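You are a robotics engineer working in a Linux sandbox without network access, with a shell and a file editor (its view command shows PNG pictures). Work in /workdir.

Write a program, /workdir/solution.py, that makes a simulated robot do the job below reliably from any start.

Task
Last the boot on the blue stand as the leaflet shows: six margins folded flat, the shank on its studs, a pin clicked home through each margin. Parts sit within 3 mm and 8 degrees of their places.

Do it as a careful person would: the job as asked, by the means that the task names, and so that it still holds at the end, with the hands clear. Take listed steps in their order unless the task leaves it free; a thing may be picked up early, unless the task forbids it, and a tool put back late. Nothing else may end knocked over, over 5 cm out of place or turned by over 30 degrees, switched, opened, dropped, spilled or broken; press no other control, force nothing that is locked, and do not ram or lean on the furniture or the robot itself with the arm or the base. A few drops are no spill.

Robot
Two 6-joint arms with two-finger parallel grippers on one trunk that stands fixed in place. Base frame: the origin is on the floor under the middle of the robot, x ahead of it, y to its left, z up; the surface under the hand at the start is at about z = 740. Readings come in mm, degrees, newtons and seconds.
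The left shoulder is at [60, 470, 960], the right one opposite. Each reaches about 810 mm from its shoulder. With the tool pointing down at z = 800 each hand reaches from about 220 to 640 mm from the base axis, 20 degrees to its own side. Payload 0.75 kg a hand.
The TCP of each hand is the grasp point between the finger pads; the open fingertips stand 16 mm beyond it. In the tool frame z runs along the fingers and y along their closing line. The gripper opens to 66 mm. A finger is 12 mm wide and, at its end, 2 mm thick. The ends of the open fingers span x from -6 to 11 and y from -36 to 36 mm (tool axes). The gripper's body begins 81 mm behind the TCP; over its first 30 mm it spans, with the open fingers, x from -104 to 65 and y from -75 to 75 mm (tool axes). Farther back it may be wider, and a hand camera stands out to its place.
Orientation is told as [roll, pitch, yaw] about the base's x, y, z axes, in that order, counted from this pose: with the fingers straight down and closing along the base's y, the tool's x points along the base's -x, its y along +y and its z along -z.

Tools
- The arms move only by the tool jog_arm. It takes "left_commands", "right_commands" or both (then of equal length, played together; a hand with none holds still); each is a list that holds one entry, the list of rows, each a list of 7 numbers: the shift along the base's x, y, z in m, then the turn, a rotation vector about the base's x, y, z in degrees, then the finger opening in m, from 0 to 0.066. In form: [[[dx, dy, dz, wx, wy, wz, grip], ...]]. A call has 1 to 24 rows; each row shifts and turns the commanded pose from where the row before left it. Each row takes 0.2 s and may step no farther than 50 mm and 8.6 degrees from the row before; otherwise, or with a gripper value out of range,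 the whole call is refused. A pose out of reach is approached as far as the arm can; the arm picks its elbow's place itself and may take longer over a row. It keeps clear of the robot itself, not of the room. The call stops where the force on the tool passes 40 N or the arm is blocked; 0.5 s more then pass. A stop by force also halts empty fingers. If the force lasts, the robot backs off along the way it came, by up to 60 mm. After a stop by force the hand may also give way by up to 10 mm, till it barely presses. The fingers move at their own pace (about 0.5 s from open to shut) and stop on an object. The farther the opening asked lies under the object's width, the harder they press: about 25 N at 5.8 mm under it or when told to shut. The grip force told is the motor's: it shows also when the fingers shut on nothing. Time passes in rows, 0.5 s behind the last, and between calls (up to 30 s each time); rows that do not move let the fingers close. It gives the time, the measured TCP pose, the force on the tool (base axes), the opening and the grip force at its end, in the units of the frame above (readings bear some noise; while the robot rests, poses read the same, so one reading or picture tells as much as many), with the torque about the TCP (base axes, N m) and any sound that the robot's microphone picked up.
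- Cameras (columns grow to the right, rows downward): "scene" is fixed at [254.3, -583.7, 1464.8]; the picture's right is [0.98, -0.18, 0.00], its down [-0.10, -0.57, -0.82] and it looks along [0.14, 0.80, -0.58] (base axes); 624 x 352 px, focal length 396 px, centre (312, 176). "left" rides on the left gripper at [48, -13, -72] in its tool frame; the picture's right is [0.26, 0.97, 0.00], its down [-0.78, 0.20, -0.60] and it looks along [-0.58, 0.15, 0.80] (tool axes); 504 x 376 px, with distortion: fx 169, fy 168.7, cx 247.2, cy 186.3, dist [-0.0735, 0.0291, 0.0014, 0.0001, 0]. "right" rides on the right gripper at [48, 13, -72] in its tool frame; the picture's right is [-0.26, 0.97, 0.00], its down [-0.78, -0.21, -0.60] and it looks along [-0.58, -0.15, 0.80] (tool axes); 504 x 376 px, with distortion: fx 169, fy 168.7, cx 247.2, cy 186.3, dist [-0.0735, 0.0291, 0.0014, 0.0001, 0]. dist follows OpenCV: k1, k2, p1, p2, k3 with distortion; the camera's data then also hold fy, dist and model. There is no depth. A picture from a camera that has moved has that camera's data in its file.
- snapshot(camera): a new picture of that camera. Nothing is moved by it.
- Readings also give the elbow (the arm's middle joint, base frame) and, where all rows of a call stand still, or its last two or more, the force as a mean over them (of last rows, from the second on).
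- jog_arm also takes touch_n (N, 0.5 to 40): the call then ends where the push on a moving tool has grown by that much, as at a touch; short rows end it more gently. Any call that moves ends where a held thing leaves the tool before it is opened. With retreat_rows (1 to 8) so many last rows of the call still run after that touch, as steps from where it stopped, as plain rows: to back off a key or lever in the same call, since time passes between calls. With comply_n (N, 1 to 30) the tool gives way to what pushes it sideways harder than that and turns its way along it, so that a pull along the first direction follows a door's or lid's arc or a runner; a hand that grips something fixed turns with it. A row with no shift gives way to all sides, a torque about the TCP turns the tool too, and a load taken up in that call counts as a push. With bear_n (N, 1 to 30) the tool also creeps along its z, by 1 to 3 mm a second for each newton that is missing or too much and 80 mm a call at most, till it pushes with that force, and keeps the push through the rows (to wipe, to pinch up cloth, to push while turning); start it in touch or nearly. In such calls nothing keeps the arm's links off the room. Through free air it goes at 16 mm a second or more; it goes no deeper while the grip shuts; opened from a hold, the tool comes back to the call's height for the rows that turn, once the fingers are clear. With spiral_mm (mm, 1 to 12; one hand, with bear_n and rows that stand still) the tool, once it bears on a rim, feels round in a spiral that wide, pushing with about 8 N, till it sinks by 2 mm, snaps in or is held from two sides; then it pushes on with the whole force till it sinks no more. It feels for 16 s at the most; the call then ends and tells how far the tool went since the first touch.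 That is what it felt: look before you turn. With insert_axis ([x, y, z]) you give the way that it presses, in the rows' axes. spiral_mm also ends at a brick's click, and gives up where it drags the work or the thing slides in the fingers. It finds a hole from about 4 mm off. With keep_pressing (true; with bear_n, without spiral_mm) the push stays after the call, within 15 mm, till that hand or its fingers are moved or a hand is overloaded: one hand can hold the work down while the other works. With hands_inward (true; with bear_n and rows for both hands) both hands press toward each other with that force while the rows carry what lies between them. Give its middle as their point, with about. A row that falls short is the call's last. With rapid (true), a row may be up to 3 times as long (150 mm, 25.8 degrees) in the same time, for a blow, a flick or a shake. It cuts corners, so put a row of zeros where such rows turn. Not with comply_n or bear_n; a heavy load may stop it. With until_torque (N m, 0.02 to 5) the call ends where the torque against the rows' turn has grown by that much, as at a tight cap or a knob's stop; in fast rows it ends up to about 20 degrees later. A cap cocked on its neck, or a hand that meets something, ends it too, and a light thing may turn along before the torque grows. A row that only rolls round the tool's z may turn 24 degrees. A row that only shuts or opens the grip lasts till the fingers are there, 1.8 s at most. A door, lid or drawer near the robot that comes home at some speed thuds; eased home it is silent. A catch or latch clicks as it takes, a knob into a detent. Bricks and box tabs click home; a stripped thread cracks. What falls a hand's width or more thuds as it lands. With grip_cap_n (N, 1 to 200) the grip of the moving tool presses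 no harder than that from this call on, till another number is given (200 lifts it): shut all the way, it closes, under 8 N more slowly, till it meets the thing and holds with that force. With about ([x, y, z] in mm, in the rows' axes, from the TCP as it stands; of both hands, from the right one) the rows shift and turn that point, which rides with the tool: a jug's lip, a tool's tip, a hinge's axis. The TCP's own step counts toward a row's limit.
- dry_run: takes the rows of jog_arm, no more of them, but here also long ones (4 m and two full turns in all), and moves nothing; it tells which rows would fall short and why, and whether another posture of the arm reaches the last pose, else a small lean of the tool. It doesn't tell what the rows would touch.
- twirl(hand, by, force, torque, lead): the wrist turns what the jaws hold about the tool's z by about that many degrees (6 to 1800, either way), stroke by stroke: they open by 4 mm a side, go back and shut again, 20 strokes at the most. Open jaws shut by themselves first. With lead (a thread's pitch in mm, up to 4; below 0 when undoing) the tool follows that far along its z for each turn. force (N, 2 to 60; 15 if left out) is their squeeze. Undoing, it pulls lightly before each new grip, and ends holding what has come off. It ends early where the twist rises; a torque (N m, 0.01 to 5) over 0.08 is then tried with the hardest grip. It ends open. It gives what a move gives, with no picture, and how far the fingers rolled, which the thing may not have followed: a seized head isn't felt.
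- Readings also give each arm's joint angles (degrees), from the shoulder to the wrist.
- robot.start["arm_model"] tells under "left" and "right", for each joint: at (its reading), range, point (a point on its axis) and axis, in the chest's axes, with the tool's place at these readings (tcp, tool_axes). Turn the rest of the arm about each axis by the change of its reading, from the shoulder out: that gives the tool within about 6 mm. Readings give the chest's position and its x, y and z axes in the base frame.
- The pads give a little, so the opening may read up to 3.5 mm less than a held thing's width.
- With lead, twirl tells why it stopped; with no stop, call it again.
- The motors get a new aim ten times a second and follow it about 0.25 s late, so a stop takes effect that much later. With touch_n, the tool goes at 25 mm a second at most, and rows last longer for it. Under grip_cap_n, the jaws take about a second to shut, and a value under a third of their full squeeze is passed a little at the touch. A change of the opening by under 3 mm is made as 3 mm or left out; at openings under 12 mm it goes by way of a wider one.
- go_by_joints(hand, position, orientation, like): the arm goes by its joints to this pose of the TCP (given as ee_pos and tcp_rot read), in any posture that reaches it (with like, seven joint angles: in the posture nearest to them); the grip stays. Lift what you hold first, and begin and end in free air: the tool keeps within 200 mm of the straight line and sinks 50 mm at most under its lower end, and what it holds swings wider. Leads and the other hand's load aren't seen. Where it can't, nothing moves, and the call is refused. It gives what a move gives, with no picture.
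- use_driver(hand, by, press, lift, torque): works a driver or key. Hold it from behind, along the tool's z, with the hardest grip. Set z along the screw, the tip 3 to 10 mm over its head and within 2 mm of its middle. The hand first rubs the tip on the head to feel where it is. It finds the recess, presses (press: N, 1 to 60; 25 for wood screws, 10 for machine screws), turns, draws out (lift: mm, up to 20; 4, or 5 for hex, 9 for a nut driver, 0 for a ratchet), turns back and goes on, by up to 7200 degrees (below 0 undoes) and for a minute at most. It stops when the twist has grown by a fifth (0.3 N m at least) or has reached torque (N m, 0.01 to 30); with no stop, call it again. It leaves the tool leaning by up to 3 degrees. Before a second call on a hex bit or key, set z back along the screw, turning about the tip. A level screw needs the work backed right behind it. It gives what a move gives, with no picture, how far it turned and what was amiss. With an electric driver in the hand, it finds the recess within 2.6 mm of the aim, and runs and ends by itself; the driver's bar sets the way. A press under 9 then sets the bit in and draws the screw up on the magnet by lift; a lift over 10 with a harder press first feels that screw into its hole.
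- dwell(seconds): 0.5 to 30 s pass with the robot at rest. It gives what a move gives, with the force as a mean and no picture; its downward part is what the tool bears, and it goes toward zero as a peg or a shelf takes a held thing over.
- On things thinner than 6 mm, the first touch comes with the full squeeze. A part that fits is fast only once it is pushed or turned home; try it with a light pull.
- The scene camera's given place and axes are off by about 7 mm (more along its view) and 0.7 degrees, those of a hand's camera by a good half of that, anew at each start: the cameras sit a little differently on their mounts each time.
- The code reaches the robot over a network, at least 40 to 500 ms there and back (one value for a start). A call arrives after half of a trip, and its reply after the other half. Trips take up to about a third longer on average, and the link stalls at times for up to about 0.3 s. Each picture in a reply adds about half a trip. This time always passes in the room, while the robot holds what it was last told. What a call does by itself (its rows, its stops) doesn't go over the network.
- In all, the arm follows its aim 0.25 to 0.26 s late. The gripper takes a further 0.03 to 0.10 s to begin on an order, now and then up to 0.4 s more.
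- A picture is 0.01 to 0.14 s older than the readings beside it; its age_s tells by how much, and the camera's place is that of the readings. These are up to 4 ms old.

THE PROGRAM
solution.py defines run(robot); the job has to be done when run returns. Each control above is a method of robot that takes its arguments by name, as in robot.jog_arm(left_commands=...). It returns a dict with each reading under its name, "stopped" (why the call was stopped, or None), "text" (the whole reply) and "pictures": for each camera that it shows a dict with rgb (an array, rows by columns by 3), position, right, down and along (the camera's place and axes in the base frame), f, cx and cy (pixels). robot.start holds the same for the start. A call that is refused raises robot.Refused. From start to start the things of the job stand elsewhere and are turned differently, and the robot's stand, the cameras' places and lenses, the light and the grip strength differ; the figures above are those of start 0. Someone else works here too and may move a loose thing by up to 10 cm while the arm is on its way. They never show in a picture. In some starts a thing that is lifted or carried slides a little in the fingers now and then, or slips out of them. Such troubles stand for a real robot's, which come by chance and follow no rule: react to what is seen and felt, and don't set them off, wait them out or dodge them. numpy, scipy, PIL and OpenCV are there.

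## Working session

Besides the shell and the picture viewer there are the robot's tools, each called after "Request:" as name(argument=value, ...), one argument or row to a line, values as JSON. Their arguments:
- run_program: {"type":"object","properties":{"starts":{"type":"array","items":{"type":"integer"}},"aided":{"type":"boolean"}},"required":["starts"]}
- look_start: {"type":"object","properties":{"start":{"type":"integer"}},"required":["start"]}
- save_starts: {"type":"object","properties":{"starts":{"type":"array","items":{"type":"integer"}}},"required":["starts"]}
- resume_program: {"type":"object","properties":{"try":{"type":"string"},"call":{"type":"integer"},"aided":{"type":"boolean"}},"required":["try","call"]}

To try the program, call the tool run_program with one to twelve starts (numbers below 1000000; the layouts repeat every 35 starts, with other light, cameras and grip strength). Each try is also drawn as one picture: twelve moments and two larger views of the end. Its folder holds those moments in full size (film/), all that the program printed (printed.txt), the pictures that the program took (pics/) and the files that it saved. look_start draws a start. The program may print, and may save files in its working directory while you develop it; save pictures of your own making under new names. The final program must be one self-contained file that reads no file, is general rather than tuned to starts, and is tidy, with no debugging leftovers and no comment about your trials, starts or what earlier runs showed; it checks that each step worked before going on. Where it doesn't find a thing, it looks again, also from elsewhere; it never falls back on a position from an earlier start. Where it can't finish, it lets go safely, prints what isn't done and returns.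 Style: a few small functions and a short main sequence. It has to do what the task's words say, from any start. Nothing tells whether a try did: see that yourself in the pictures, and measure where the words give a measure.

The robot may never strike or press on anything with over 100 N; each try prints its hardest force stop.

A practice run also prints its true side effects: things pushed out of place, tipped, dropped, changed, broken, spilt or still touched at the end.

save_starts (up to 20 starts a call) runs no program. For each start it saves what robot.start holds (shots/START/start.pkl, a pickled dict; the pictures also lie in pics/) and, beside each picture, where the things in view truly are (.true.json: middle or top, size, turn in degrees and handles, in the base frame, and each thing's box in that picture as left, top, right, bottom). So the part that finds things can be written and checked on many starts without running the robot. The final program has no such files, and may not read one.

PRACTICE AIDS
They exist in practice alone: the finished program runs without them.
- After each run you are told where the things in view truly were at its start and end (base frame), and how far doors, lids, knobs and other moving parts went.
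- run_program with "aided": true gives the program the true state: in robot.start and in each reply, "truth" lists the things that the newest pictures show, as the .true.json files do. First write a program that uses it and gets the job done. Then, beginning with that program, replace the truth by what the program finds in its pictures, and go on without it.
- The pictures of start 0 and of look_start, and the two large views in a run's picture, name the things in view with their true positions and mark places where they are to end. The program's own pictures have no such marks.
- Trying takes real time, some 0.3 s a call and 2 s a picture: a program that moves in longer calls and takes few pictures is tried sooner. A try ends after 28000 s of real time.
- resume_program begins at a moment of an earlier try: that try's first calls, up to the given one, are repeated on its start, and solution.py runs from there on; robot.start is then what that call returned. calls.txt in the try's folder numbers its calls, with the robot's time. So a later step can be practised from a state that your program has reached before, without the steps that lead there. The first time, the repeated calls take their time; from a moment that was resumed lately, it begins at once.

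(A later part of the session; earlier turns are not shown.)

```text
truly, at the end (base frame, mm): steel shank middle [463.0, 244.0, 919.0], turned -91.0 degrees; red lasting pin middle [443.0, 277.0, 923.0], turned 32.0 degrees; red lasting pin middle [434.0, 171.0, 923.0], turned 136.0 degrees; red lasting pin middle [487.0, 224.0, 923.0], turned 90.0 degrees; red lasting pin middle [483.0, 277.0, 923.0], turned 107.0 degrees; red lasting pin middle [490.0, 172.0, 923.0], turned 104.0 degrees; red lasting pin middle [439.0, 224.0, 923.0], turned 98.0 degrees; near heel margin middle [441.0, 277.0, 917.0], turned to -0.0 degrees (shut 0.0, open 80.0); far heel margin middle [485.0, 277.0, 917.0], turned to -0.0 degrees (shut 0.0, open 80.0); near waist margin middle [437.0, 223.0, 917.0], turned to -0.0 degrees (shut 0.0, open 80.0); far waist margin middle [489.0, 223.0, 917.0], turned to -0.0 degrees (shut 0.0, open 80.0); press bar middle [338.0, -545.0, 746.0], turned -90.0 degrees; near ball margin middle [432.0, 171.0, 917.0], turned to -0.0 degrees (shut 0.0, open 80.0); brown heel lift middle [369.0, -360.0, 744.0], turned -100.0 degrees; far ball margin middle [493.0, 171.0, 917.0], turned to -0.0 degrees (shut 0.0, open 80.0); orange heel lift middle [460.0, -270.0, 744.0], turned -88.0 degrees
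truly, parts that move: near ball margin turns from 0 (shut) to 80 (open) degrees: 77.9 at the start, -0 to 77.9 on the way, -0 at the end; near waist margin turns from 0 (shut) to 80 (open) degrees: 75.9 at the start, -0 to 75.9 on the way, -0 at the end; near heel margin turns from 0 (shut) to 80 (open) degrees: 77.1 at the start, -0 to 77.1 on the way, -0 at the end; far ball margin turns from 0 (shut) to 80 (open) degrees: 76.6 at the start, -0 to 76.6 on the way, -0 at the end; far waist margin turns from 0 (shut) to 80 (open) degrees: 74.1 at the start, -0 to 74.1 on the way, -0 at the end; far heel margin turns from 0 (shut) to 80 (open) degrees: 74.5 at the start, -0 to 74.5 on the way, -0 at the end
set_shank, attempt 1: the shank has slipped
set_pin, attempt 1: a pin is not plain to see

start 1055: the program ran to its end; ended at 1238 s after 661 calls; force stops 0; side effects: none; picture: runs/049_start1055/film.png
truly, at the start (base frame, mm): steel shank middle [493.0, -70.0, 762.0], turned -90.0 degrees; red lasting pin middle [477.0, 14.0, 750.0], turned -97.0 degrees; red lasting pin middle [355.0, 57.0, 746.0], turned -36.0 degrees; red lasting pin middle [370.0, 107.0, 746.0], turned 81.0 degrees; red lasting pin middle [569.0, -103.0, 746.0], turned 90.0 degrees; red lasting pin middle [478.0, -180.0, 746.0], turned -116.0 degrees; red lasting pin middle [402.0, -227.0, 746.0], turned 95.0 degrees; near ball margin middle [424.0, 121.0, 926.0], turned to 77.9 degrees (shut 0.0, open 80.0); near waist margin middle [430.0, 174.0, 926.0], turned to 75.9 degrees (shut 0.0, open 80.0); near heel margin middle [434.0, 227.0, 926.0], turned to 77.1 degrees (shut 0.0, open 80.0); far ball margin middle [500.0, 121.0, 926.0], turned to 76.6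 degrees (shut 0.0, open 80.0); far waist margin middle [496.0, 174.0, 926.0], turned to 74.1 degrees (shut 0.0, open 80.0); far heel margin middle [492.0, 227.0, 926.0], turned to 74.5 degrees (shut 0.0, open 80.0); pin block middle [448.0, -70.0, 750.0], turned -90.0 degrees; orange heel lift middle [460.0, -320.0, 744.0], turned -88.0 degrees
truly, at the end (base frame, mm): steel shank middle [464.0, 193.0, 919.0], turned -90.0 degrees; red lasting pin middle [434.0, 121.0, 923.0], turned 90.0 degrees; red lasting pin middle [490.0, 121.0, 923.0], turned 97.0 degrees; red lasting pin middle [487.0, 174.0, 923.0], turned 101.0 degrees; red lasting pin middle [443.0, 227.0, 923.0], turned 75.0 degrees; red lasting pin middle [439.0, 175.0, 923.0], turned 107.0 degrees; red lasting pin middle [483.0, 227.0, 923.0], turned 126.0 degrees; near heel margin middle [441.0, 227.0, 917.0], turned to -0.0 degrees (shut 0.0, open 80.0); orange flannel middle [404.0, 560.0, 759.0], its own corners [[318.0, 555.0, 741.0], [412.0, 491.0, 742.0], [508.0, 558.0, 742.0], [341.0, 647.0, 745.0]], 30% lying open; far heel margin middle [485.0, 227.0, 917.0], turned to -0.0 degrees (shut 0.0, open 80.0); near waist margin middle [437.0, 173.0, 917.0], turned to -0.0 degrees (shut 0.0, open 80.0); brown heel lift middle [369.0, -410.0, 744.0], turned -100.0 degrees; press bar middle [338.0, -595.0, 746.0], turned -90.0 degrees; far waist margin middle [489.0, 173.0, 917.0], turned to -0.0 degrees (shut 0.0, open 80.0); near ball margin middle [432.0, 121.0, 917.0], turned to -0.0 degrees (shut 0.0, open 80.0); orange heel lift middle [460.0, -320.0, 744.0], turned -88.0 degrees
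truly, parts that move: near ball margin turns from 0 (shut) to 80 (open) degrees: 77.9 at the start, -0 to 77.9 on the way, -0 at the end; near waist margin turns from 0 (shut) to 80 (open) degrees: 75.9 at the start, -0 to 75.9 on the way, -0 at the end; near heel margin turns from 0 (shut) to 80 (open) degrees: 77.1 at the start, -0 to 77.1 on the way, -0 at the end; far ball margin turns from 0 (shut) to 80 (open) degrees: 76.6 at the start, -0 to 76.6 on the way, -0 at the end; far waist margin turns from 0 (shut) to 80 (open) degrees: 74.1 at the start, -0 to 74.1 on the way, -0 at the end; far heel margin turns from 0 (shut) to 80 (open) degrees: 74.5 at the start, -0 to 74.5 on the way, -0 at the end
set_pin, attempt 1: the pin is not where it was

start 1056: the program ran to its end; ended at 1350 s after 753 calls; force stops 0; side effects: none; picture: runs/049_start1056/film.png
truly, at the start (base frame, mm): steel shank middle [477.0, -110.0, 762.0], turned -100.0 degrees; red lasting pin middle [473.0, -3.0, 746.0], turned -29.0 degrees; red lasting pin middle [537.0, -150.0, 746.0], turned 179.0 degrees; red lasting pin middle [561.0, 60.0, 746.0], turned -128.0 degrees; red lasting pin middle [301.0, 117.0, 746.0], turned -9.0 degrees; red lasting pin middle [568.0, -149.0, 746.0], turned -91.0 degrees; red lasting pin middle [562.0, -59.0, 746.0], turned 24.0 degrees; near ball margin middle [424.0, 121.0, 926.0], turned to 77.9 degrees (shut 0.0, open 80.0); near waist margin middle [430.0, 174.0, 926.0], turned to 75.9 degrees (shut 0.0, open 80.0); near heel margin middle [434.0, 227.0, 926.0], turned to 77.1 degrees (shut 0.0, open 80.0); far ball margin middle [500.0, 121.0, 926.0], turned to 76.6 degrees (shut 0.0, open 80.0); far waist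 margin middle [496.0, 174.0, 926.0], turned to 74.1 degrees (shut 0.0, open 80.0); far heel margin middle [492.0, 227.0, 926.0], turned to 74.5 degrees (shut 0.0, open 80.0); pin block middle [433.0, -102.0, 750.0], turned -100.0 degrees; orange heel lift middle [460.0, -320.0, 744.0], turned -88.0 degrees
truly, at the end (base frame, mm): steel shank middle [463.0, 193.0, 919.0], turned -90.0 degrees; red lasting pin middle [483.0, 227.0, 923.0], turned 89.0 degrees; red lasting pin middle [434.0, 121.0, 923.0], turned 33.0 degrees; red lasting pin middle [487.0, 174.0, 923.0], turned 107.0 degrees; red lasting pin middle [490.0, 121.0, 923.0], turned 84.0 degrees; red lasting pin middle [443.0, 227.0, 923.0], turned 82.0 degrees; red lasting pin middle [439.0, 174.0, 923.0], turned 78.0 degrees; near heel margin middle [441.0, 227.0, 917.0], turned to -0.0 degrees (shut 0.0, open 80.0); far heel margin middle [485.0, 227.0, 917.0], turned to -0.0 degrees (shut 0.0, open 80.0); brown heel lift middle [369.0, -410.0, 744.0], turned -100.0 degrees; near waist margin middle [437.0, 173.0, 917.0], turned to -0.0 degrees (shut 0.0, open 80.0); press bar middle [338.0, -595.0, 746.0], turned -90.0 degrees; far waist margin middle [489.0, 173.0, 917.0], turned to -0.0 degrees (shut 0.0, open 80.0); near ball margin middle [432.0, 121.0, 917.0], turned to -0.0 degrees (shut 0.0, open 80.0); orange heel lift middle [460.0, -320.0, 744.0], turned -88.0 degrees; far ball margin middle [493.0, 121.0, 917.0], turned to -0.0 degrees (shut 0.0, open 80.0)
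truly, parts that move: near ball margin turns from 0 (shut) to 80 (open) degrees: 77.9 at the start, -0 to 77.9 on the way, -0 at the end; near waist margin turns from 0 (shut) to 80 (open) degrees: 75.9 at the start, -0 to 75.9 on the way, -0 at the end; near heel margin turns from 0 (shut) to 80 (open) degrees: 77.1 at the start, -0 to 77.1 on the way, -0 at the end; far ball margin turns from 0 (shut) to 80 (open) degrees: 76.6 at the start, -0 to 76.6 on the way, -0 at the end; far waist margin turns from 0 (shut) to 80 (open) degrees: 74.1 at the start, -0 to 74.1 on the way, -0 at the end; far heel margin turns from 0 (shut) to 80 (open) degrees: 74.5 at the start, -0 to 74.5 on the way, -0 at the end
gather, attempt 1: the right arm does not reach that far

start 1057: the program ran to its end; ended at 1794 s after 934 calls; force stops 0; side effects: none; picture: runs/049_start1057/film.png
truly, at the start (base frame, mm): steel shank middle [543.0, -20.0, 762.0], turned -90.0 degrees; red lasting pin middle [425.0, 85.0, 746.0], turned 159.0 degrees; red lasting pin middle [505.0, 37.0, 750.0], turned 152.0 degrees; red lasting pin middle [582.0, -171.0, 746.0], turned 27.0 degrees; red lasting pin middle [402.0, -119.0, 746.0], turned -115.0 degrees; red lasting pin middle [338.0, 95.0, 746.0], turned -78.0 degrees; red lasting pin middle [466.0, -105.0, 746.0], turned -136.0 degrees; near ball margin middle [474.0, 171.0, 926.0], turned to 77.9 degrees (shut 0.0, open 80.0); near waist margin middle [480.0, 224.0, 926.0], turned to 75.9 degrees (shut 0.0, open 80.0); near heel margin middle [484.0, 277.0, 926.0], turned to 77.1 degrees (shut 0.0, open 80.0); far ball margin middle [550.0, 171.0, 926.0], turned to 76.6 degrees (shut 0.0, open 80.0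); far waist margin middle [546.0, 224.0, 926.0], turned to 74.1 degrees (shut 0.0, open 80.0); far heel margin middle [542.0, 277.0, 926.0], turned to 74.5 degrees (shut 0.0, open 80.0); pin block middle [498.0, -20.0, 750.0], turned -90.0 degrees
truly, at the end (base frame, mm): steel shank middle [513.0, 243.0, 919.0], turned -89.0 degrees; red lasting pin middle [533.0, 277.0, 923.0], turned 75.0 degrees; red lasting pin middle [531.0, 69.0, 746.0], turned 94.0 degrees; red lasting pin middle [489.0, 224.0, 923.0], turned 82.0 degrees; red lasting pin middle [537.0, 224.0, 923.0], turned 99.0 degrees; red lasting pin middle [540.0, 171.0, 923.0], turned 97.0 degrees; red lasting pin middle [484.0, 171.0, 923.0], turned 105.0 degrees; near heel margin middle [491.0, 277.0, 917.0], turned to -0.0 degrees (shut 0.0, open 80.0); far heel margin middle [535.0, 277.0, 917.0], turned to -0.0 degrees (shut 0.0, open 80.0); near waist margin middle [487.0, 223.0, 917.0], turned to -0.0 degrees (shut 0.0, open 80.0); press bar middle [388.0, -545.0, 746.0], turned -90.0 degrees; orange flannel middle [454.0, 610.0, 759.0], its own corners [[368.0, 605.0, 741.0], [462.0, 541.0, 742.0], [558.0, 608.0, 742.0], [391.0, 697.0, 745.0]], 30% lying open; far waist margin middle [539.0, 223.0, 917.0], turned to -0.0 degrees (shut 0.0, open 80.0); near ball margin middle [482.0, 171.0, 917.0], turned to -0.0 degrees (shut 0.0, open 80.0); brown heel lift middle [419.0, -360.0, 744.0], turned -100.0 degrees; far ball margin middle [543.0, 171.0, 917.0], turned to -0.0 degrees (shut 0.0, open 80.0)
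truly, parts that move: near ball margin turns from 0 (shut) to 80 (open) degrees: 77.9 at the start, -0 to 77.9 on the way, -0 at the end; near waist margin turns from 0 (shut) to 80 (open) degrees: 75.9 at the start, -0 to 75.9 on the way, -0 at the end; near heel margin turns from 0 (shut) to 80 (open) degrees: 77.1 at the start, -0 to 77.1 on the way, -0 at the end; far ball margin turns from 0 (shut) to 80 (open) degrees: 76.6 at the start, -0 to 76.6 on the way, -0 at the end; far waist margin turns from 0 (shut) to 80 (open) degrees: 74.1 at the start, -0 to 74.1 on the way, -0 at the end; far heel margin turns from 0 (shut) to 80 (open) degrees: 74.5 at the start, -0 to 74.5 on the way, -0 at the end
set_pin, attempt 1: a pin is not plain to see
set_pin, attempt 1: a pin is not plain to see
set_pin, attempt 2: no hand gets a grip on the pin
set_pin, attempt 1: a pin is not plain to see
set_pin, attempt 2: no hand gets a grip on the pin
set_pin, attempt 3: no hand gets a grip on the pin
set_pin, attempt 4: no hand gets a grip on the pin
set_pin, attempt 5: no hand gets a grip on the pin
set_pin, attempt 6: a pin is not plain to see
set_pin, attempt 7: no hand gets a grip on the pin
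set_pin, attempt 8: a pin is not plain to see
Stopped: a pin is not plain to see. Not done: 1 of the pins.

start 1058: the program ran to its end; ended at 1164 s after 583 calls; force stops 0; side effects: none; picture: runs/049_start1058/film.png
truly, at the start (base frame, mm): steel shank middle [493.0, -70.0, 762.0], turned -90.0 degrees; red lasting pin middle [279.0, -31.0, 746.0], turned 91.0 degrees; red lasting pin middle [574.0, -39.0, 746.0], turned 35.0 degrees; red lasting pin middle [318.0, -103.0, 746.0], turned -103.0 degrees; red lasting pin middle [374.0, -154.0, 746.0], turned -37.0 degrees; red lasting pin middle [577.0, -124.0, 746.0], turned 44.0 degrees; red lasting pin middle [527.0, -166.0, 746.0], turned -125.0 degrees; near ball margin middle [424.0, 121.0, 926.0], turned to 77.9 degrees (shut 0.0, open 80.0); near waist margin middle [430.0, 174.0, 926.0], turned to 75.9 degrees (shut 0.0, open 80.0); near heel margin middle [434.0, 227.0, 926.0], turned to 77.1 degrees (shut 0.0, open 80.0); far ball margin middle [500.0, 121.0, 926.0], turned to 76.6 degrees (shut 0.0, open 80.0); far waist margin middle [496.0, 174.0, 926.0], turned to 74.1 degrees (shut 0.0, open 80.0); far heel margin middle [492.0, 227.0, 926.0], turned to 74.5 degrees (shut 0.0, open 80.0); pin block middle [448.0, -70.0, 750.0], turned -90.0 degrees; orange heel lift middle [460.0, -320.0, 744.0], turned -88.0 degrees; brown heel lift middle [369.0, -410.0, 744.0], turned -100.0 degrees
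truly, at the end (base frame, mm): steel shank middle [463.0, 193.0, 919.0], turned -90.0 degrees; red lasting pin middle [490.0, 121.0, 923.0], turned 83.0 degrees; red lasting pin middle [483.0, 227.0, 923.0], turned 81.0 degrees; red lasting pin middle [487.0, 174.0, 923.0], turned 92.0 degrees; red lasting pin middle [434.0, 121.0, 923.0], turned 94.0 degrees; red lasting pin middle [443.0, 227.0, 923.0], turned 123.0 degrees; red lasting pin middle [439.0, 174.0, 923.0], turned 103.0 degrees; near heel margin middle [441.0, 227.0, 917.0], turned to -0.0 degrees (shut 0.0, open 80.0); brown heel lift middle [369.0, -410.0, 744.0], turned -100.0 degrees; press bar middle [338.0, -595.0, 746.0], turned -90.0 degrees; far heel margin middle [485.0, 227.0, 917.0], turned to -0.0 degrees (shut 0.0, open 80.0); near waist margin middle [437.0, 173.0, 917.0], turned to -0.0 degrees (shut 0.0, open 80.0); orange heel lift middle [460.0, -320.0, 744.0], turned -88.0 degrees; far waist margin middle [489.0, 173.0, 917.0], turned to -0.0 degrees (shut 0.0, open 80.0); cream heel lift middle [550.0, -410.0, 744.0], turned -100.0 degrees; near ball margin middle [432.0, 121.0, 917.0], turned to -0.0 degrees (shut 0.0, open 80.0)
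truly, parts that move: near ball margin turns from 0 (shut) to 80 (open) degrees: 77.9 at the start, -0 to 77.9 on the way, -0 at the end; near waist margin turns from 0 (shut) to 80 (open) degrees: 75.9 at the start, -0 to 75.9 on the way, -0 at the end; near heel margin turns from 0 (shut) to 80 (open) degrees: 77.1 at the start, -0 to 77.1 on the way, -0 at the end; far ball margin turns from 0 (shut) to 80 (open) degrees: 76.6 at the start, -0 to 76.6 on the way, -0 at the end; far waist margin turns from 0 (shut) to 80 (open) degrees: 74.1 at the start, -0 to 74.1 on the way, -0 at the end; far heel margin turns from 0 (shut) to 80 (open) degrees: 74.5 at the start, -0 to 74.5 on the way, -0 at the end

start 1059: the program ran to its end; ended at 2005 s after 1019 calls; force stops 6, the hardest at 44 N; side effects: none; picture: runs/049_start1059/film.png
truly, at the start (base frame, mm): steel shank middle [456.0, 33.0, 762.0], turned -90.0 degrees; red lasting pin middle [312.0, 140.0, 746.0], turned 80.0 degrees; red lasting pin middle [265.0, -36.0, 746.0], turned 165.0 degrees; red lasting pin middle [420.0, 64.0, 752.0], turned 162.0 degrees; red lasting pin middle [525.0, -29.0, 746.0], turned -36.0 degrees; red lasting pin middle [270.0, 52.0, 746.0], turned -163.0 degrees; red lasting pin middle [333.0, 264.0, 746.0], turned 89.0 degrees; near ball margin middle [374.0, 221.0, 926.0], turned to 77.9 degrees (shut 0.0, open 80.0); near waist margin middle [380.0, 274.0, 926.0], turned to 75.9 degrees (shut 0.0, open 80.0); near heel margin middle [384.0, 327.0, 926.0], turned to 77.1 degrees (shut 0.0, open 80.0); far ball margin middle [450.0, 221.0, 926.0], turned to 76.6 degrees (shut 0.0, open 80.0); far waist margin middle [446.0, 274.0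, 926.0], turned to 74.1 degrees (shut 0.0, open 80.0); far heel margin middle [442.0, 327.0, 926.0], turned to 74.5 degrees (shut 0.0, open 80.0); pin block middle [411.0, 34.0, 750.0], turned -90.0 degrees; orange heel lift middle [410.0, -220.0, 744.0], turned -88.0 degrees; brown heel lift middle [319.0, -310.0, 744.0], turned -100.0 degrees
truly, at the end (base frame, mm): steel shank middle [413.0, 294.0, 919.0], turned 89.0 degrees; red lasting pin middle [433.0, 327.0, 923.0], turned -62.0 degrees; red lasting pin middle [440.0, 221.0, 923.0], turned 96.0 degrees; red lasting pin middle [393.0, 326.0, 923.0], turned 145.0 degrees; red lasting pin middle [389.0, 274.0, 923.0], turned 35.0 degrees; red lasting pin middle [437.0, 274.0, 923.0], turned 16.0 degrees; red lasting pin middle [384.0, 221.0, 923.0], turned 96.0 degrees; near heel margin middle [391.0, 327.0, 917.0], turned to -0.0 degrees (shut 0.0, open 80.0); far heel margin middle [435.0, 327.0, 917.0], turned to -0.0 degrees (shut 0.0, open 80.0); near waist margin middle [387.0, 273.0, 917.0], turned to -0.0 degrees (shut 0.0, open 80.0); far waist margin middle [439.0, 273.0, 917.0], turned to -0.0 degrees (shut 0.0, open 80.0); near ball margin middle [382.0, 221.0, 917.0], turned to -0.0 degrees (shut 0.0, open 80.0); far ball margin middle [443.0, 221.0, 917.0], turned to -0.0 degrees (shut 0.0, open 80.0); press bar middle [288.0, -495.0, 746.0], turned -90.0 degrees; orange flannel middle [354.0, 660.0, 759.0], its own corners [[268.0, 655.0, 741.0], [362.0, 591.0, 742.0], [458.0, 658.0, 742.0], [291.0, 747.0, 745.0]], 30% lying open; brown heel lift middle [319.0, -310.0, 744.0], turned -100.0 degrees
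truly, parts that move: near ball margin turns from 0 (shut) to 80 (open) degrees: 77.9 at the start, -0 to 77.9 on the way, -0 at the end; near waist margin turns from 0 (shut) to 80 (open) degrees: 75.9 at the start, -0 to 75.9 on the way, -0 at the end; near heel margin turns from 0 (shut) to 80 (open) degrees: 77.1 at the start, -0 to 77.1 on the way, -0 at the end; far ball margin turns from 0 (shut) to 80 (open) degrees: 76.6 at the start, -0 to 76.6 on the way, -0 at the end; far waist margin turns from 0 (shut) to 80 (open) degrees: 74.1 at the start, -0 to 74.1 on the way, -0 at the end; far heel margin turns from 0 (shut) to 80 (open) degrees: 74.5 at the start, -0 to 74.5 on the way, -0 at the end
set_pin, attempt 1: a pin is not plain to see
set_pin, attempt 2: the pin is not where it was
set_pin, attempt 1: a pin is not plain to see
set_pin, attempt 2: the left hand is held up
set_pin, attempt 3: the pin is not where it was
set_pin, attempt 4: the pin is not where it was

start 1060: the program ran to its end; ended at 1105 s after 619 calls; force stops 0; side effects: none; picture: runs/049_start1060/film.png
truly, at the start (base frame, mm): steel shank middle [493.0, -70.0, 762.0], turned -90.0 degrees; red lasting pin middle [292.0, 126.0, 746.0], turned -141.0 degrees; red lasting pin middle [402.0, -150.0, 746.0], turned 13.0 degrees; red lasting pin middle [392.0, -212.0, 746.0], turned 13.0 degrees; red lasting pin middle [360.0, -92.0, 746.0], turned -36.0 degrees; red lasting pin middle [380.0, 72.0, 746.0], turned -153.0 degrees; red lasting pin middle [582.0, -56.0, 746.0], turned 104.0 degrees; near ball margin middle [424.0, 121.0, 926.0], turned to 77.9 degrees (shut 0.0, open 80.0); near waist margin middle [430.0, 174.0, 926.0], turned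 to 75.9 degrees (shut 0.0, open 80.0); near heel margin middle [434.0, 227.0, 926.0], turned to 77.1 degrees (shut 0.0, open 80.0); far ball margin middle [500.0, 121.0, 926.0], turned to 76.6 degrees (shut 0.0, open 80.0); far waist margin middle [496.0, 174.0, 926.0], turned to 74.1 degrees (shut 0.0, open 80.0); far heel margin middle [492.0, 227.0, 926.0], turned to 74.5 degrees (shut 0.0, open 80.0); pin block middle [448.0, -70.0, 750.0], turned -90.0 degrees; orange heel lift middle [460.0, -320.0, 744.0], turned -88.0 degrees; brown heel lift middle [369.0, -410.0, 744.0], turned -100.0 degrees
truly, at the end (base frame, mm): steel shank middle [464.0, 193.0, 919.0], turned -90.0 degrees; red lasting pin middle [490.0, 121.0, 923.0], turned 98.0 degrees; red lasting pin middle [439.0, 174.0, 923.0], turned 96.0 degrees; red lasting pin middle [443.0, 227.0, 923.0], turned -150.0 degrees; red lasting pin middle [483.0, 227.0, 923.0], turned 96.0 degrees; red lasting pin middle [434.0, 121.0, 923.0], turned 75.0 degrees; red lasting pin middle [487.0, 174.0, 923.0], turned 76.0 degrees; near heel margin middle [441.0, 227.0, 917.0], turned to -0.0 degrees (shut 0.0, open 80.0); far heel margin middle [485.0, 227.0, 917.0], turned to -0.0 degrees (shut 0.0, open 80.0); near waist margin middle [437.0, 173.0, 917.0], turned to -0.0 degrees (shut 0.0, open 80.0); brown heel lift middle [369.0, -410.0, 744.0], turned -100.0 degrees; press bar middle [338.0, -595.0, 746.0], turned -90.0 degrees; far waist margin middle [489.0, 173.0, 917.0], turned to -0.0 degrees (shut 0.0, open 80.0); near ball margin middle [432.0, 121.0, 917.0], turned to -0.0 degrees (shut 0.0, open 80.0); orange heel lift middle [460.0, -320.0, 744.0], turned -88.0 degrees; far ball margin middle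 [493.0, 121.0, 917.0], turned to -0.0 degrees (shut 0.0, open 80.0)
truly, parts that move: near ball margin turns from 0 (shut) to 80 (open) degrees: 77.9 at the start, -0 to 77.9 on the way, -0 at the end; near waist margin turns from 0 (shut) to 80 (open) degrees: 75.9 at the start, -0 to 75.9 on the way, -0 at the end; near heel margin turns from 0 (shut) to 80 (open) degrees: 77.1 at the start, -0 to 77.1 on the way, -0 at the end; far ball margin turns from 0 (shut) to 80 (open) degrees: 76.6 at the start, -0 to 76.6 on the way, -0 at the end; far waist margin turns from 0 (shut) to 80 (open) degrees: 74.1 at the start, -0 to 74.1 on the way, -0 at the end; far heel margin turns from 0 (shut) to 80 (open) degrees: 74.5 at the start, -0 to 74.5 on the way, -0 at the end
set_pin, attempt 1: a pin is not plain to see

start 1061: the program ran to its end; ended at 1113 s after 613 calls; force stops 0; side effects: none; picture: runs/049_start1061/film.png
truly, at the start (base frame, mm): steel shank middle [493.0, -70.0, 762.0], turned -90.0 degrees; red lasting pin middle [586.0, -40.0, 746.0], turned 105.0 degrees; red lasting pin middle [555.0, -93.0, 746.0], turned -63.0 degrees; red lasting pin middle [375.0, 70.0, 746.0], turned 138.0 degrees; red lasting pin middle [313.0, 22.0, 746.0], turned 9.0 degrees; red lasting pin middle [306.0, -105.0, 746.0], turned 174.0 degrees; red lasting pin middle [535.0, -200.0, 746.0], turned -179.0 degrees; near ball margin middle [424.0, 121.0, 926.0], turned to 77.9 degrees (shut 0.0, open 80.0); near waist margin middle [430.0, 174.0, 926.0], turned to 75.9 degrees (shut 0.0, open 80.0); near heel margin middle [434.0, 227.0, 926.0], turned to 77.1 degrees (shut 0.0, open 80.0); far ball margin middle [500.0, 121.0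, 926.0], turned to 76.6 degrees (shut 0.0, open 80.0); far waist margin middle [496.0, 174.0, 926.0], turned to 74.1 degrees (shut 0.0, open 80.0); far heel margin middle [492.0, 227.0, 926.0], turned to 74.5 degrees (shut 0.0, open 80.0); pin block middle [448.0, -70.0, 750.0], turned -90.0 degrees; orange heel lift middle [460.0, -320.0, 744.0], turned -88.0 degrees; brown heel lift middle [369.0, -410.0, 744.0], turned -100.0 degrees
truly, at the end (base frame, mm): steel shank middle [463.0, 194.0, 919.0], turned 90.0 degrees; red lasting pin middle [483.0, 227.0, 923.0], turned 80.0 degrees; red lasting pin middle [443.0, 227.0, 923.0], turned 78.0 degrees; red lasting pin middle [434.0, 121.0, 923.0], turned 99.0 degrees; red lasting pin middle [490.0, 121.0, 923.0], turned 80.0 degrees; red lasting pin middle [487.0, 174.0, 923.0], turned 104.0 degrees; red lasting pin middle [439.0, 174.0, 923.0], turned 105.0 degrees; near heel margin middle [441.0, 227.0, 917.0], turned to -0.0 degrees (shut 0.0, open 80.0); far heel margin middle [485.0, 227.0, 917.0], turned to -0.0 degrees (shut 0.0, open 80.0); near waist margin middle [437.0, 173.0, 917.0], turned to -0.0 degrees (shut 0.0, open 80.0); brown heel lift middle [369.0, -410.0, 744.0], turned -100.0 degrees; press bar middle [338.0, -595.0, 746.0], turned -90.0 degrees; far waist margin middle [489.0, 173.0, 917.0], turned to -0.0 degrees (shut 0.0, open 80.0); near ball margin middle [432.0, 121.0, 917.0], turned to -0.0 degrees (shut 0.0, open 80.0); orange heel lift middle [460.0, -320.0, 744.0], turned -88.0 degrees; far ball margin middle [493.0, 121.0, 917.0], turned to -0.0 degrees (shut 0.0, open 80.0)
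truly, parts that move: near ball margin turns from 0 (shut) to 80 (open) degrees: 77.9 at the start, -0 to 77.9 on the way, -0 at the end; near waist margin turns from 0 (shut) to 80 (open) degrees: 75.9 at the start, -0 to 75.9 on the way, -0 at the end; near heel margin turns from 0 (shut) to 80 (open) degrees: 77.1 at the start, -0 to 77.1 on the way, -0 at the end; far ball margin turns from 0 (shut) to 80 (open) degrees: 76.6 at the start, -0 to 76.6 on the way, -0 at the end; far waist margin turns from 0 (shut) to 80 (open) degrees: 74.1 at the start, -0 to 74.1 on the way, -0 at the end; far heel margin turns from 0 (shut) to 80 (open) degrees: 74.5 at the start, -0 to 74.5 on the way, -0 at the end

start 1062: the program ran to its end; ended at 1353 s after 793 calls; force stops 0; side effects: none; picture: runs/049_start1062/film.png
truly, at the start (base frame, mm): steel shank middle [443.0, -20.0, 762.0], turned -90.0 degrees; red lasting pin middle [289.0, 163.0, 746.0], turned 158.0 degrees; red lasting pin middle [514.0, -17.0, 746.0], turned 94.0 degrees; red lasting pin middle [301.0, -75.0, 746.0], turned -44.0 degrees; red lasting pin middle [288.0, 69.0, 746.0], turned 20.0 degrees; red lasting pin middle [418.0, 38.0, 747.0], turned 110.0 degrees; red lasting pin middle [318.0, -177.0, 746.0], turned -125.0 degrees; near ball margin middle [374.0, 171.0, 926.0], turned to 77.9 degrees (shut 0.0, open 80.0); near waist margin middle [380.0, 224.0, 926.0], turned to 75.9 degrees (shut 0.0, open 80.0); far ball margin middle [450.0, 171.0, 926.0], turned to 76.6 degrees (shut 0.0, open 80.0); near heel margin middle [384.0, 277.0, 926.0], turned to 77.1 degrees (shut 0.0, open 80.0); far waist margin middle [446.0, 224.0, 926.0], turned to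 74.1 degrees (shut 0.0, open 80.0); far heel margin middle [442.0, 277.0, 926.0], turned to 74.5 degrees (shut 0.0, open 80.0); pin block middle [398.0, -20.0, 750.0], turned -90.0 degrees; orange heel lift middle [410.0, -270.0, 744.0], turned -88.0 degrees; brown heel lift middle [319.0, -360.0, 744.0], turned -100.0 degrees
truly, at the end (base frame, mm): steel shank middle [413.0, 243.0, 919.0], turned 91.0 degrees; red lasting pin middle [437.0, 224.0, 923.0], turned 99.0 degrees; red lasting pin middle [393.0, 277.0, 923.0], turned 100.0 degrees; red lasting pin middle [433.0, 277.0, 923.0], turned 54.0 degrees; red lasting pin middle [440.0, 171.0, 923.0], turned 101.0 degrees; red lasting pin middle [389.0, 224.0, 923.0], turned 54.0 degrees; red lasting pin middle [384.0, 171.0, 923.0], turned 92.0 degrees; near heel margin middle [391.0, 277.0, 917.0], turned to -0.0 degrees (shut 0.0, open 80.0); far heel margin middle [435.0, 277.0, 917.0], turned to -0.0 degrees (shut 0.0, open 80.0); near waist margin middle [387.0, 223.0, 917.0], turned to -0.0 degrees (shut 0.0, open 80.0); far waist margin middle [439.0, 223.0, 917.0], turned to -0.0 degrees (shut 0.0, open 80.0); orange flannel middle [354.0, 609.0, 759.0], its own corners [[269.0, 605.0, 741.0], [362.0, 541.0, 742.0], [458.0, 608.0, 742.0], [292.0, 697.0, 745.0]], 30% lying open; near ball margin middle [382.0, 171.0, 917.0], turned to -0.0 degrees (shut 0.0, open 80.0); press bar middle [288.0, -545.0, 746.0], turned -90.0 degrees; far ball margin middle [443.0, 171.0, 917.0], turned to -0.0 degrees (shut 0.0, open 80.0); brown heel lift middle [319.0, -360.0, 744.0], turned -100.0 degrees
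truly, parts that move: near ball margin turns from 0 (shut) to 80 (open) degrees: 77.9 at the start, -0 to 77.9 on the way, -0 at the end; near waist margin turns from 0 (shut) to 80 (open) degrees: 75.9 at the start, -0 to 75.9 on the way, -0 at the end; far ball margin turns from 0 (shut) to 80 (open) degrees: 76.6 at the start, -0 to 76.6 on the way, -0 at the end; near heel margin turns from 0 (shut) to 80 (open) degrees: 77.1 at the start, -0 to 77.1 on the way, -0 at the end; far waist margin turns from 0 (shut) to 80 (open) degrees: 74.1 at the start, -0 to 74.1 on the way, -0 at the end; far heel margin turns from 0 (shut) to 80 (open) degrees: 74.5 at the start, -0 to 74.5 on the way, -0 at the end
set_shank, attempt 1: the shank does not go in
```

View /workdir/runs/049_start1057/film.png

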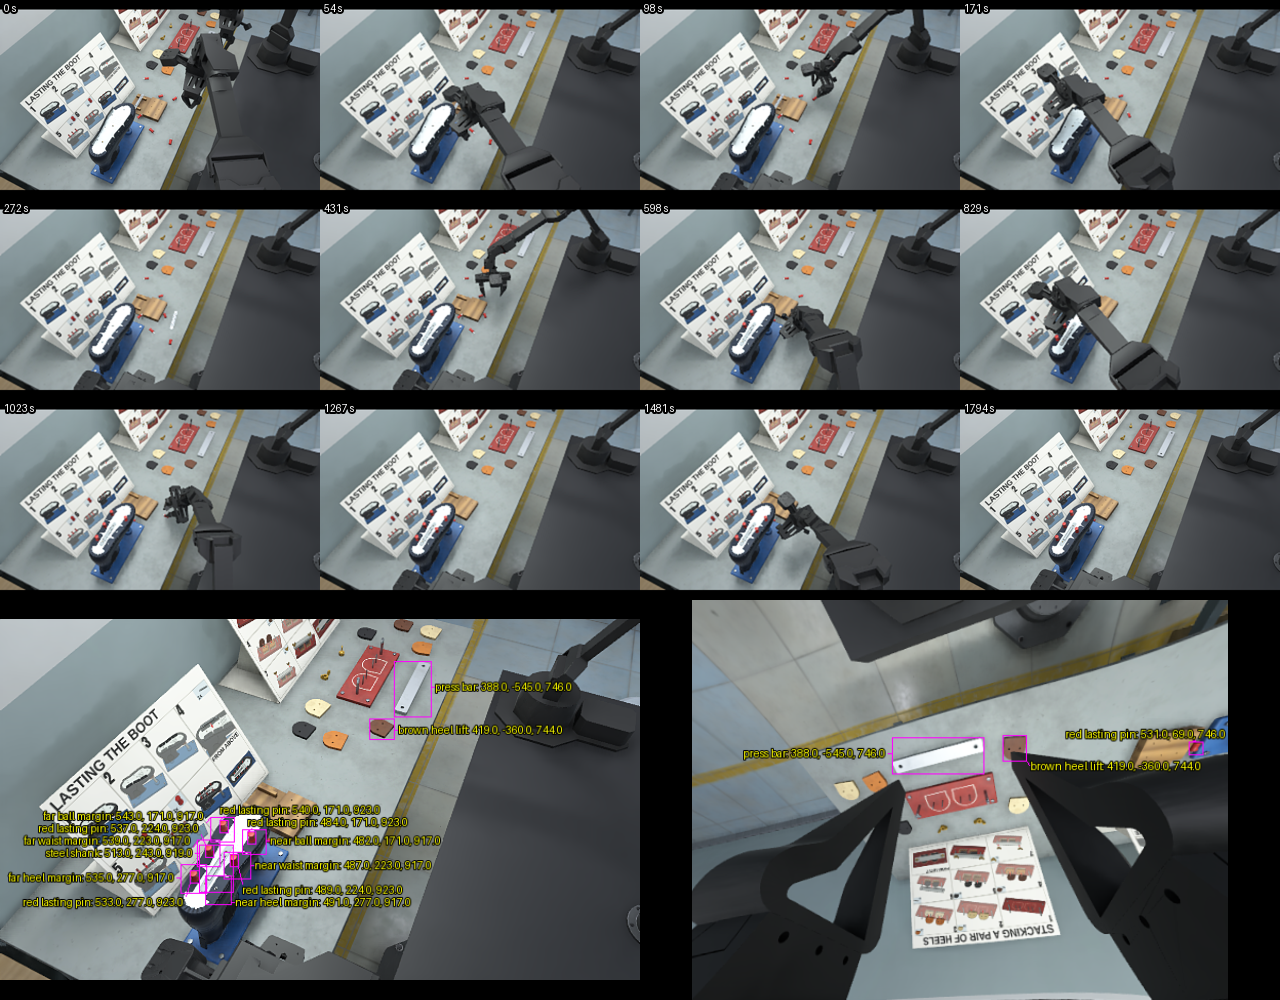

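```bash
cd /workdir && ls runs/049_start1057 && ls runs/049_start1057/pics | wc -l && ls runs/049_start1057/pics | head -4 && head -5 runs/049_start1057/calls.txt | cut -c1-200; grep -n 'snapshot' runs/049_start1057/calls.txt | awk '{print $1,$2,$3,$4,$5,$6}' | sed -n '25,100p' | tr '\n' ';' | cut -c1-2500; ls runs | grep -E 'start(7|42|77|112|147|182|217|252|287|322|357|392|427|462|497|532|567|602|637|672|707|1022|1057)$'
```

```text
calls.txt
film
film.png
pics
printed.txt
solution.py
484
000_left.json
000_left.png
000_right.json
000_right.png
1 3.8 s jog_arm
2 6.4 s jog_arm
3 6.5 s snapshot
4 9.5 s jog_arm
5 9.6 s snapshot
53:53 101.0 s snapshot  ;55:55 105.5 s snapshot  ;57:57 108.6 s snapshot  ;90:90 166.7 s snapshot  ;126:126 216.2 s snapshot  ;130:130 227.3 s snapshot  ;133:133 234.8 s snapshot  ;136:136 242.3 s snapshot  ;161:161 278.8 s snapshot  ;163:163 283.6 s snapshot  ;165:165 289.7 s snapshot  ;179:179 307.3 s snapshot  ;205:205 342.4 s snapshot  ;207:207 347.0 s snapshot  ;209:209 350.4 s snapshot  ;212:212 357.2 s snapshot  ;214:214 360.2 s snapshot  ;217:217 370.1 s snapshot  ;237:237 397.7 s snapshot  ;244:244 405.0 s snapshot  ;255:255 426.7 s snapshot  ;257:257 431.5 s snapshot  ;264:264 446.6 s snapshot  ;266:266 451.2 s snapshot  ;268:268 454.5 s snapshot  ;270:270 458.3 s snapshot  ;272:272 461.4 s snapshot  ;274:274 464.2 s snapshot  ;276:276 466.9 s snapshot  ;278:278 469.0 s snapshot  ;280:280 472.2 s snapshot  ;283:283 481.5 s snapshot  ;285:285 483.9 s snapshot  ;287:287 486.4 s snapshot  ;289:289 488.9 s snapshot  ;293:293 503.4 s snapshot  ;296:296 513.7 s snapshot  ;299:299 523.7 s snapshot  ;314:314 545.5 s snapshot  ;321:321 552.9 s snapshot  ;331:331 569.9 s snapshot  ;334:334 581.0 s snapshot  ;338:338 593.8 s snapshot  ;354:354 619.4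 s snapshot  ;356:356 622.5 s snapshot  ;359:359 633.0 s snapshot  ;377:377 659.0 s snapshot  ;389:389 670.3 s snapshot  ;399:399 689.5 s snapshot  ;402:402 696.1 s snapshot  ;404:404 701.5 s snapshot  ;429:429 739.4 s snapshot  ;431:431 744.8 s snapshot  ;433:433 750.9 s snapshot  ;445:445 772.2 s snapshot  ;456:456 782.8 s snapshot  ;465:465 798.6 s snapshot  ;468:468 807.9 s snapshot  ;476:476 823.9 s snapshot  ;478:478 829.1 s snapshot  ;480:480 832.7 s snapshot  ;482:482 835.4 s snapshot  ;484:484 838.6 s snapshot  ;486:486 841.9 s snapshot  ;488:488 845.5 s snapshot  ;490:490 848.6 s snapshot  ;492:492 850.7 s snapshot  ;496:496 860.9 s snapshot  ;498:498 863.6 s snapshot  ;500:500 866.4 s snapshot  ;502:502 868.9 s snapshot  ;506:506 881.7 s snapshot  ;509:509 891.5 s snapshot  ;517:517 909.1 s snapshot  ;519:519 914.3 s snapshot  ;521:521 917.9 s snapshot  ;
022_start42
039_start707
040_start1022
049_start1057
```

```bash
cd /workdir && ./mk.sh src/t2.py && echo ok
```

```text
ok
```

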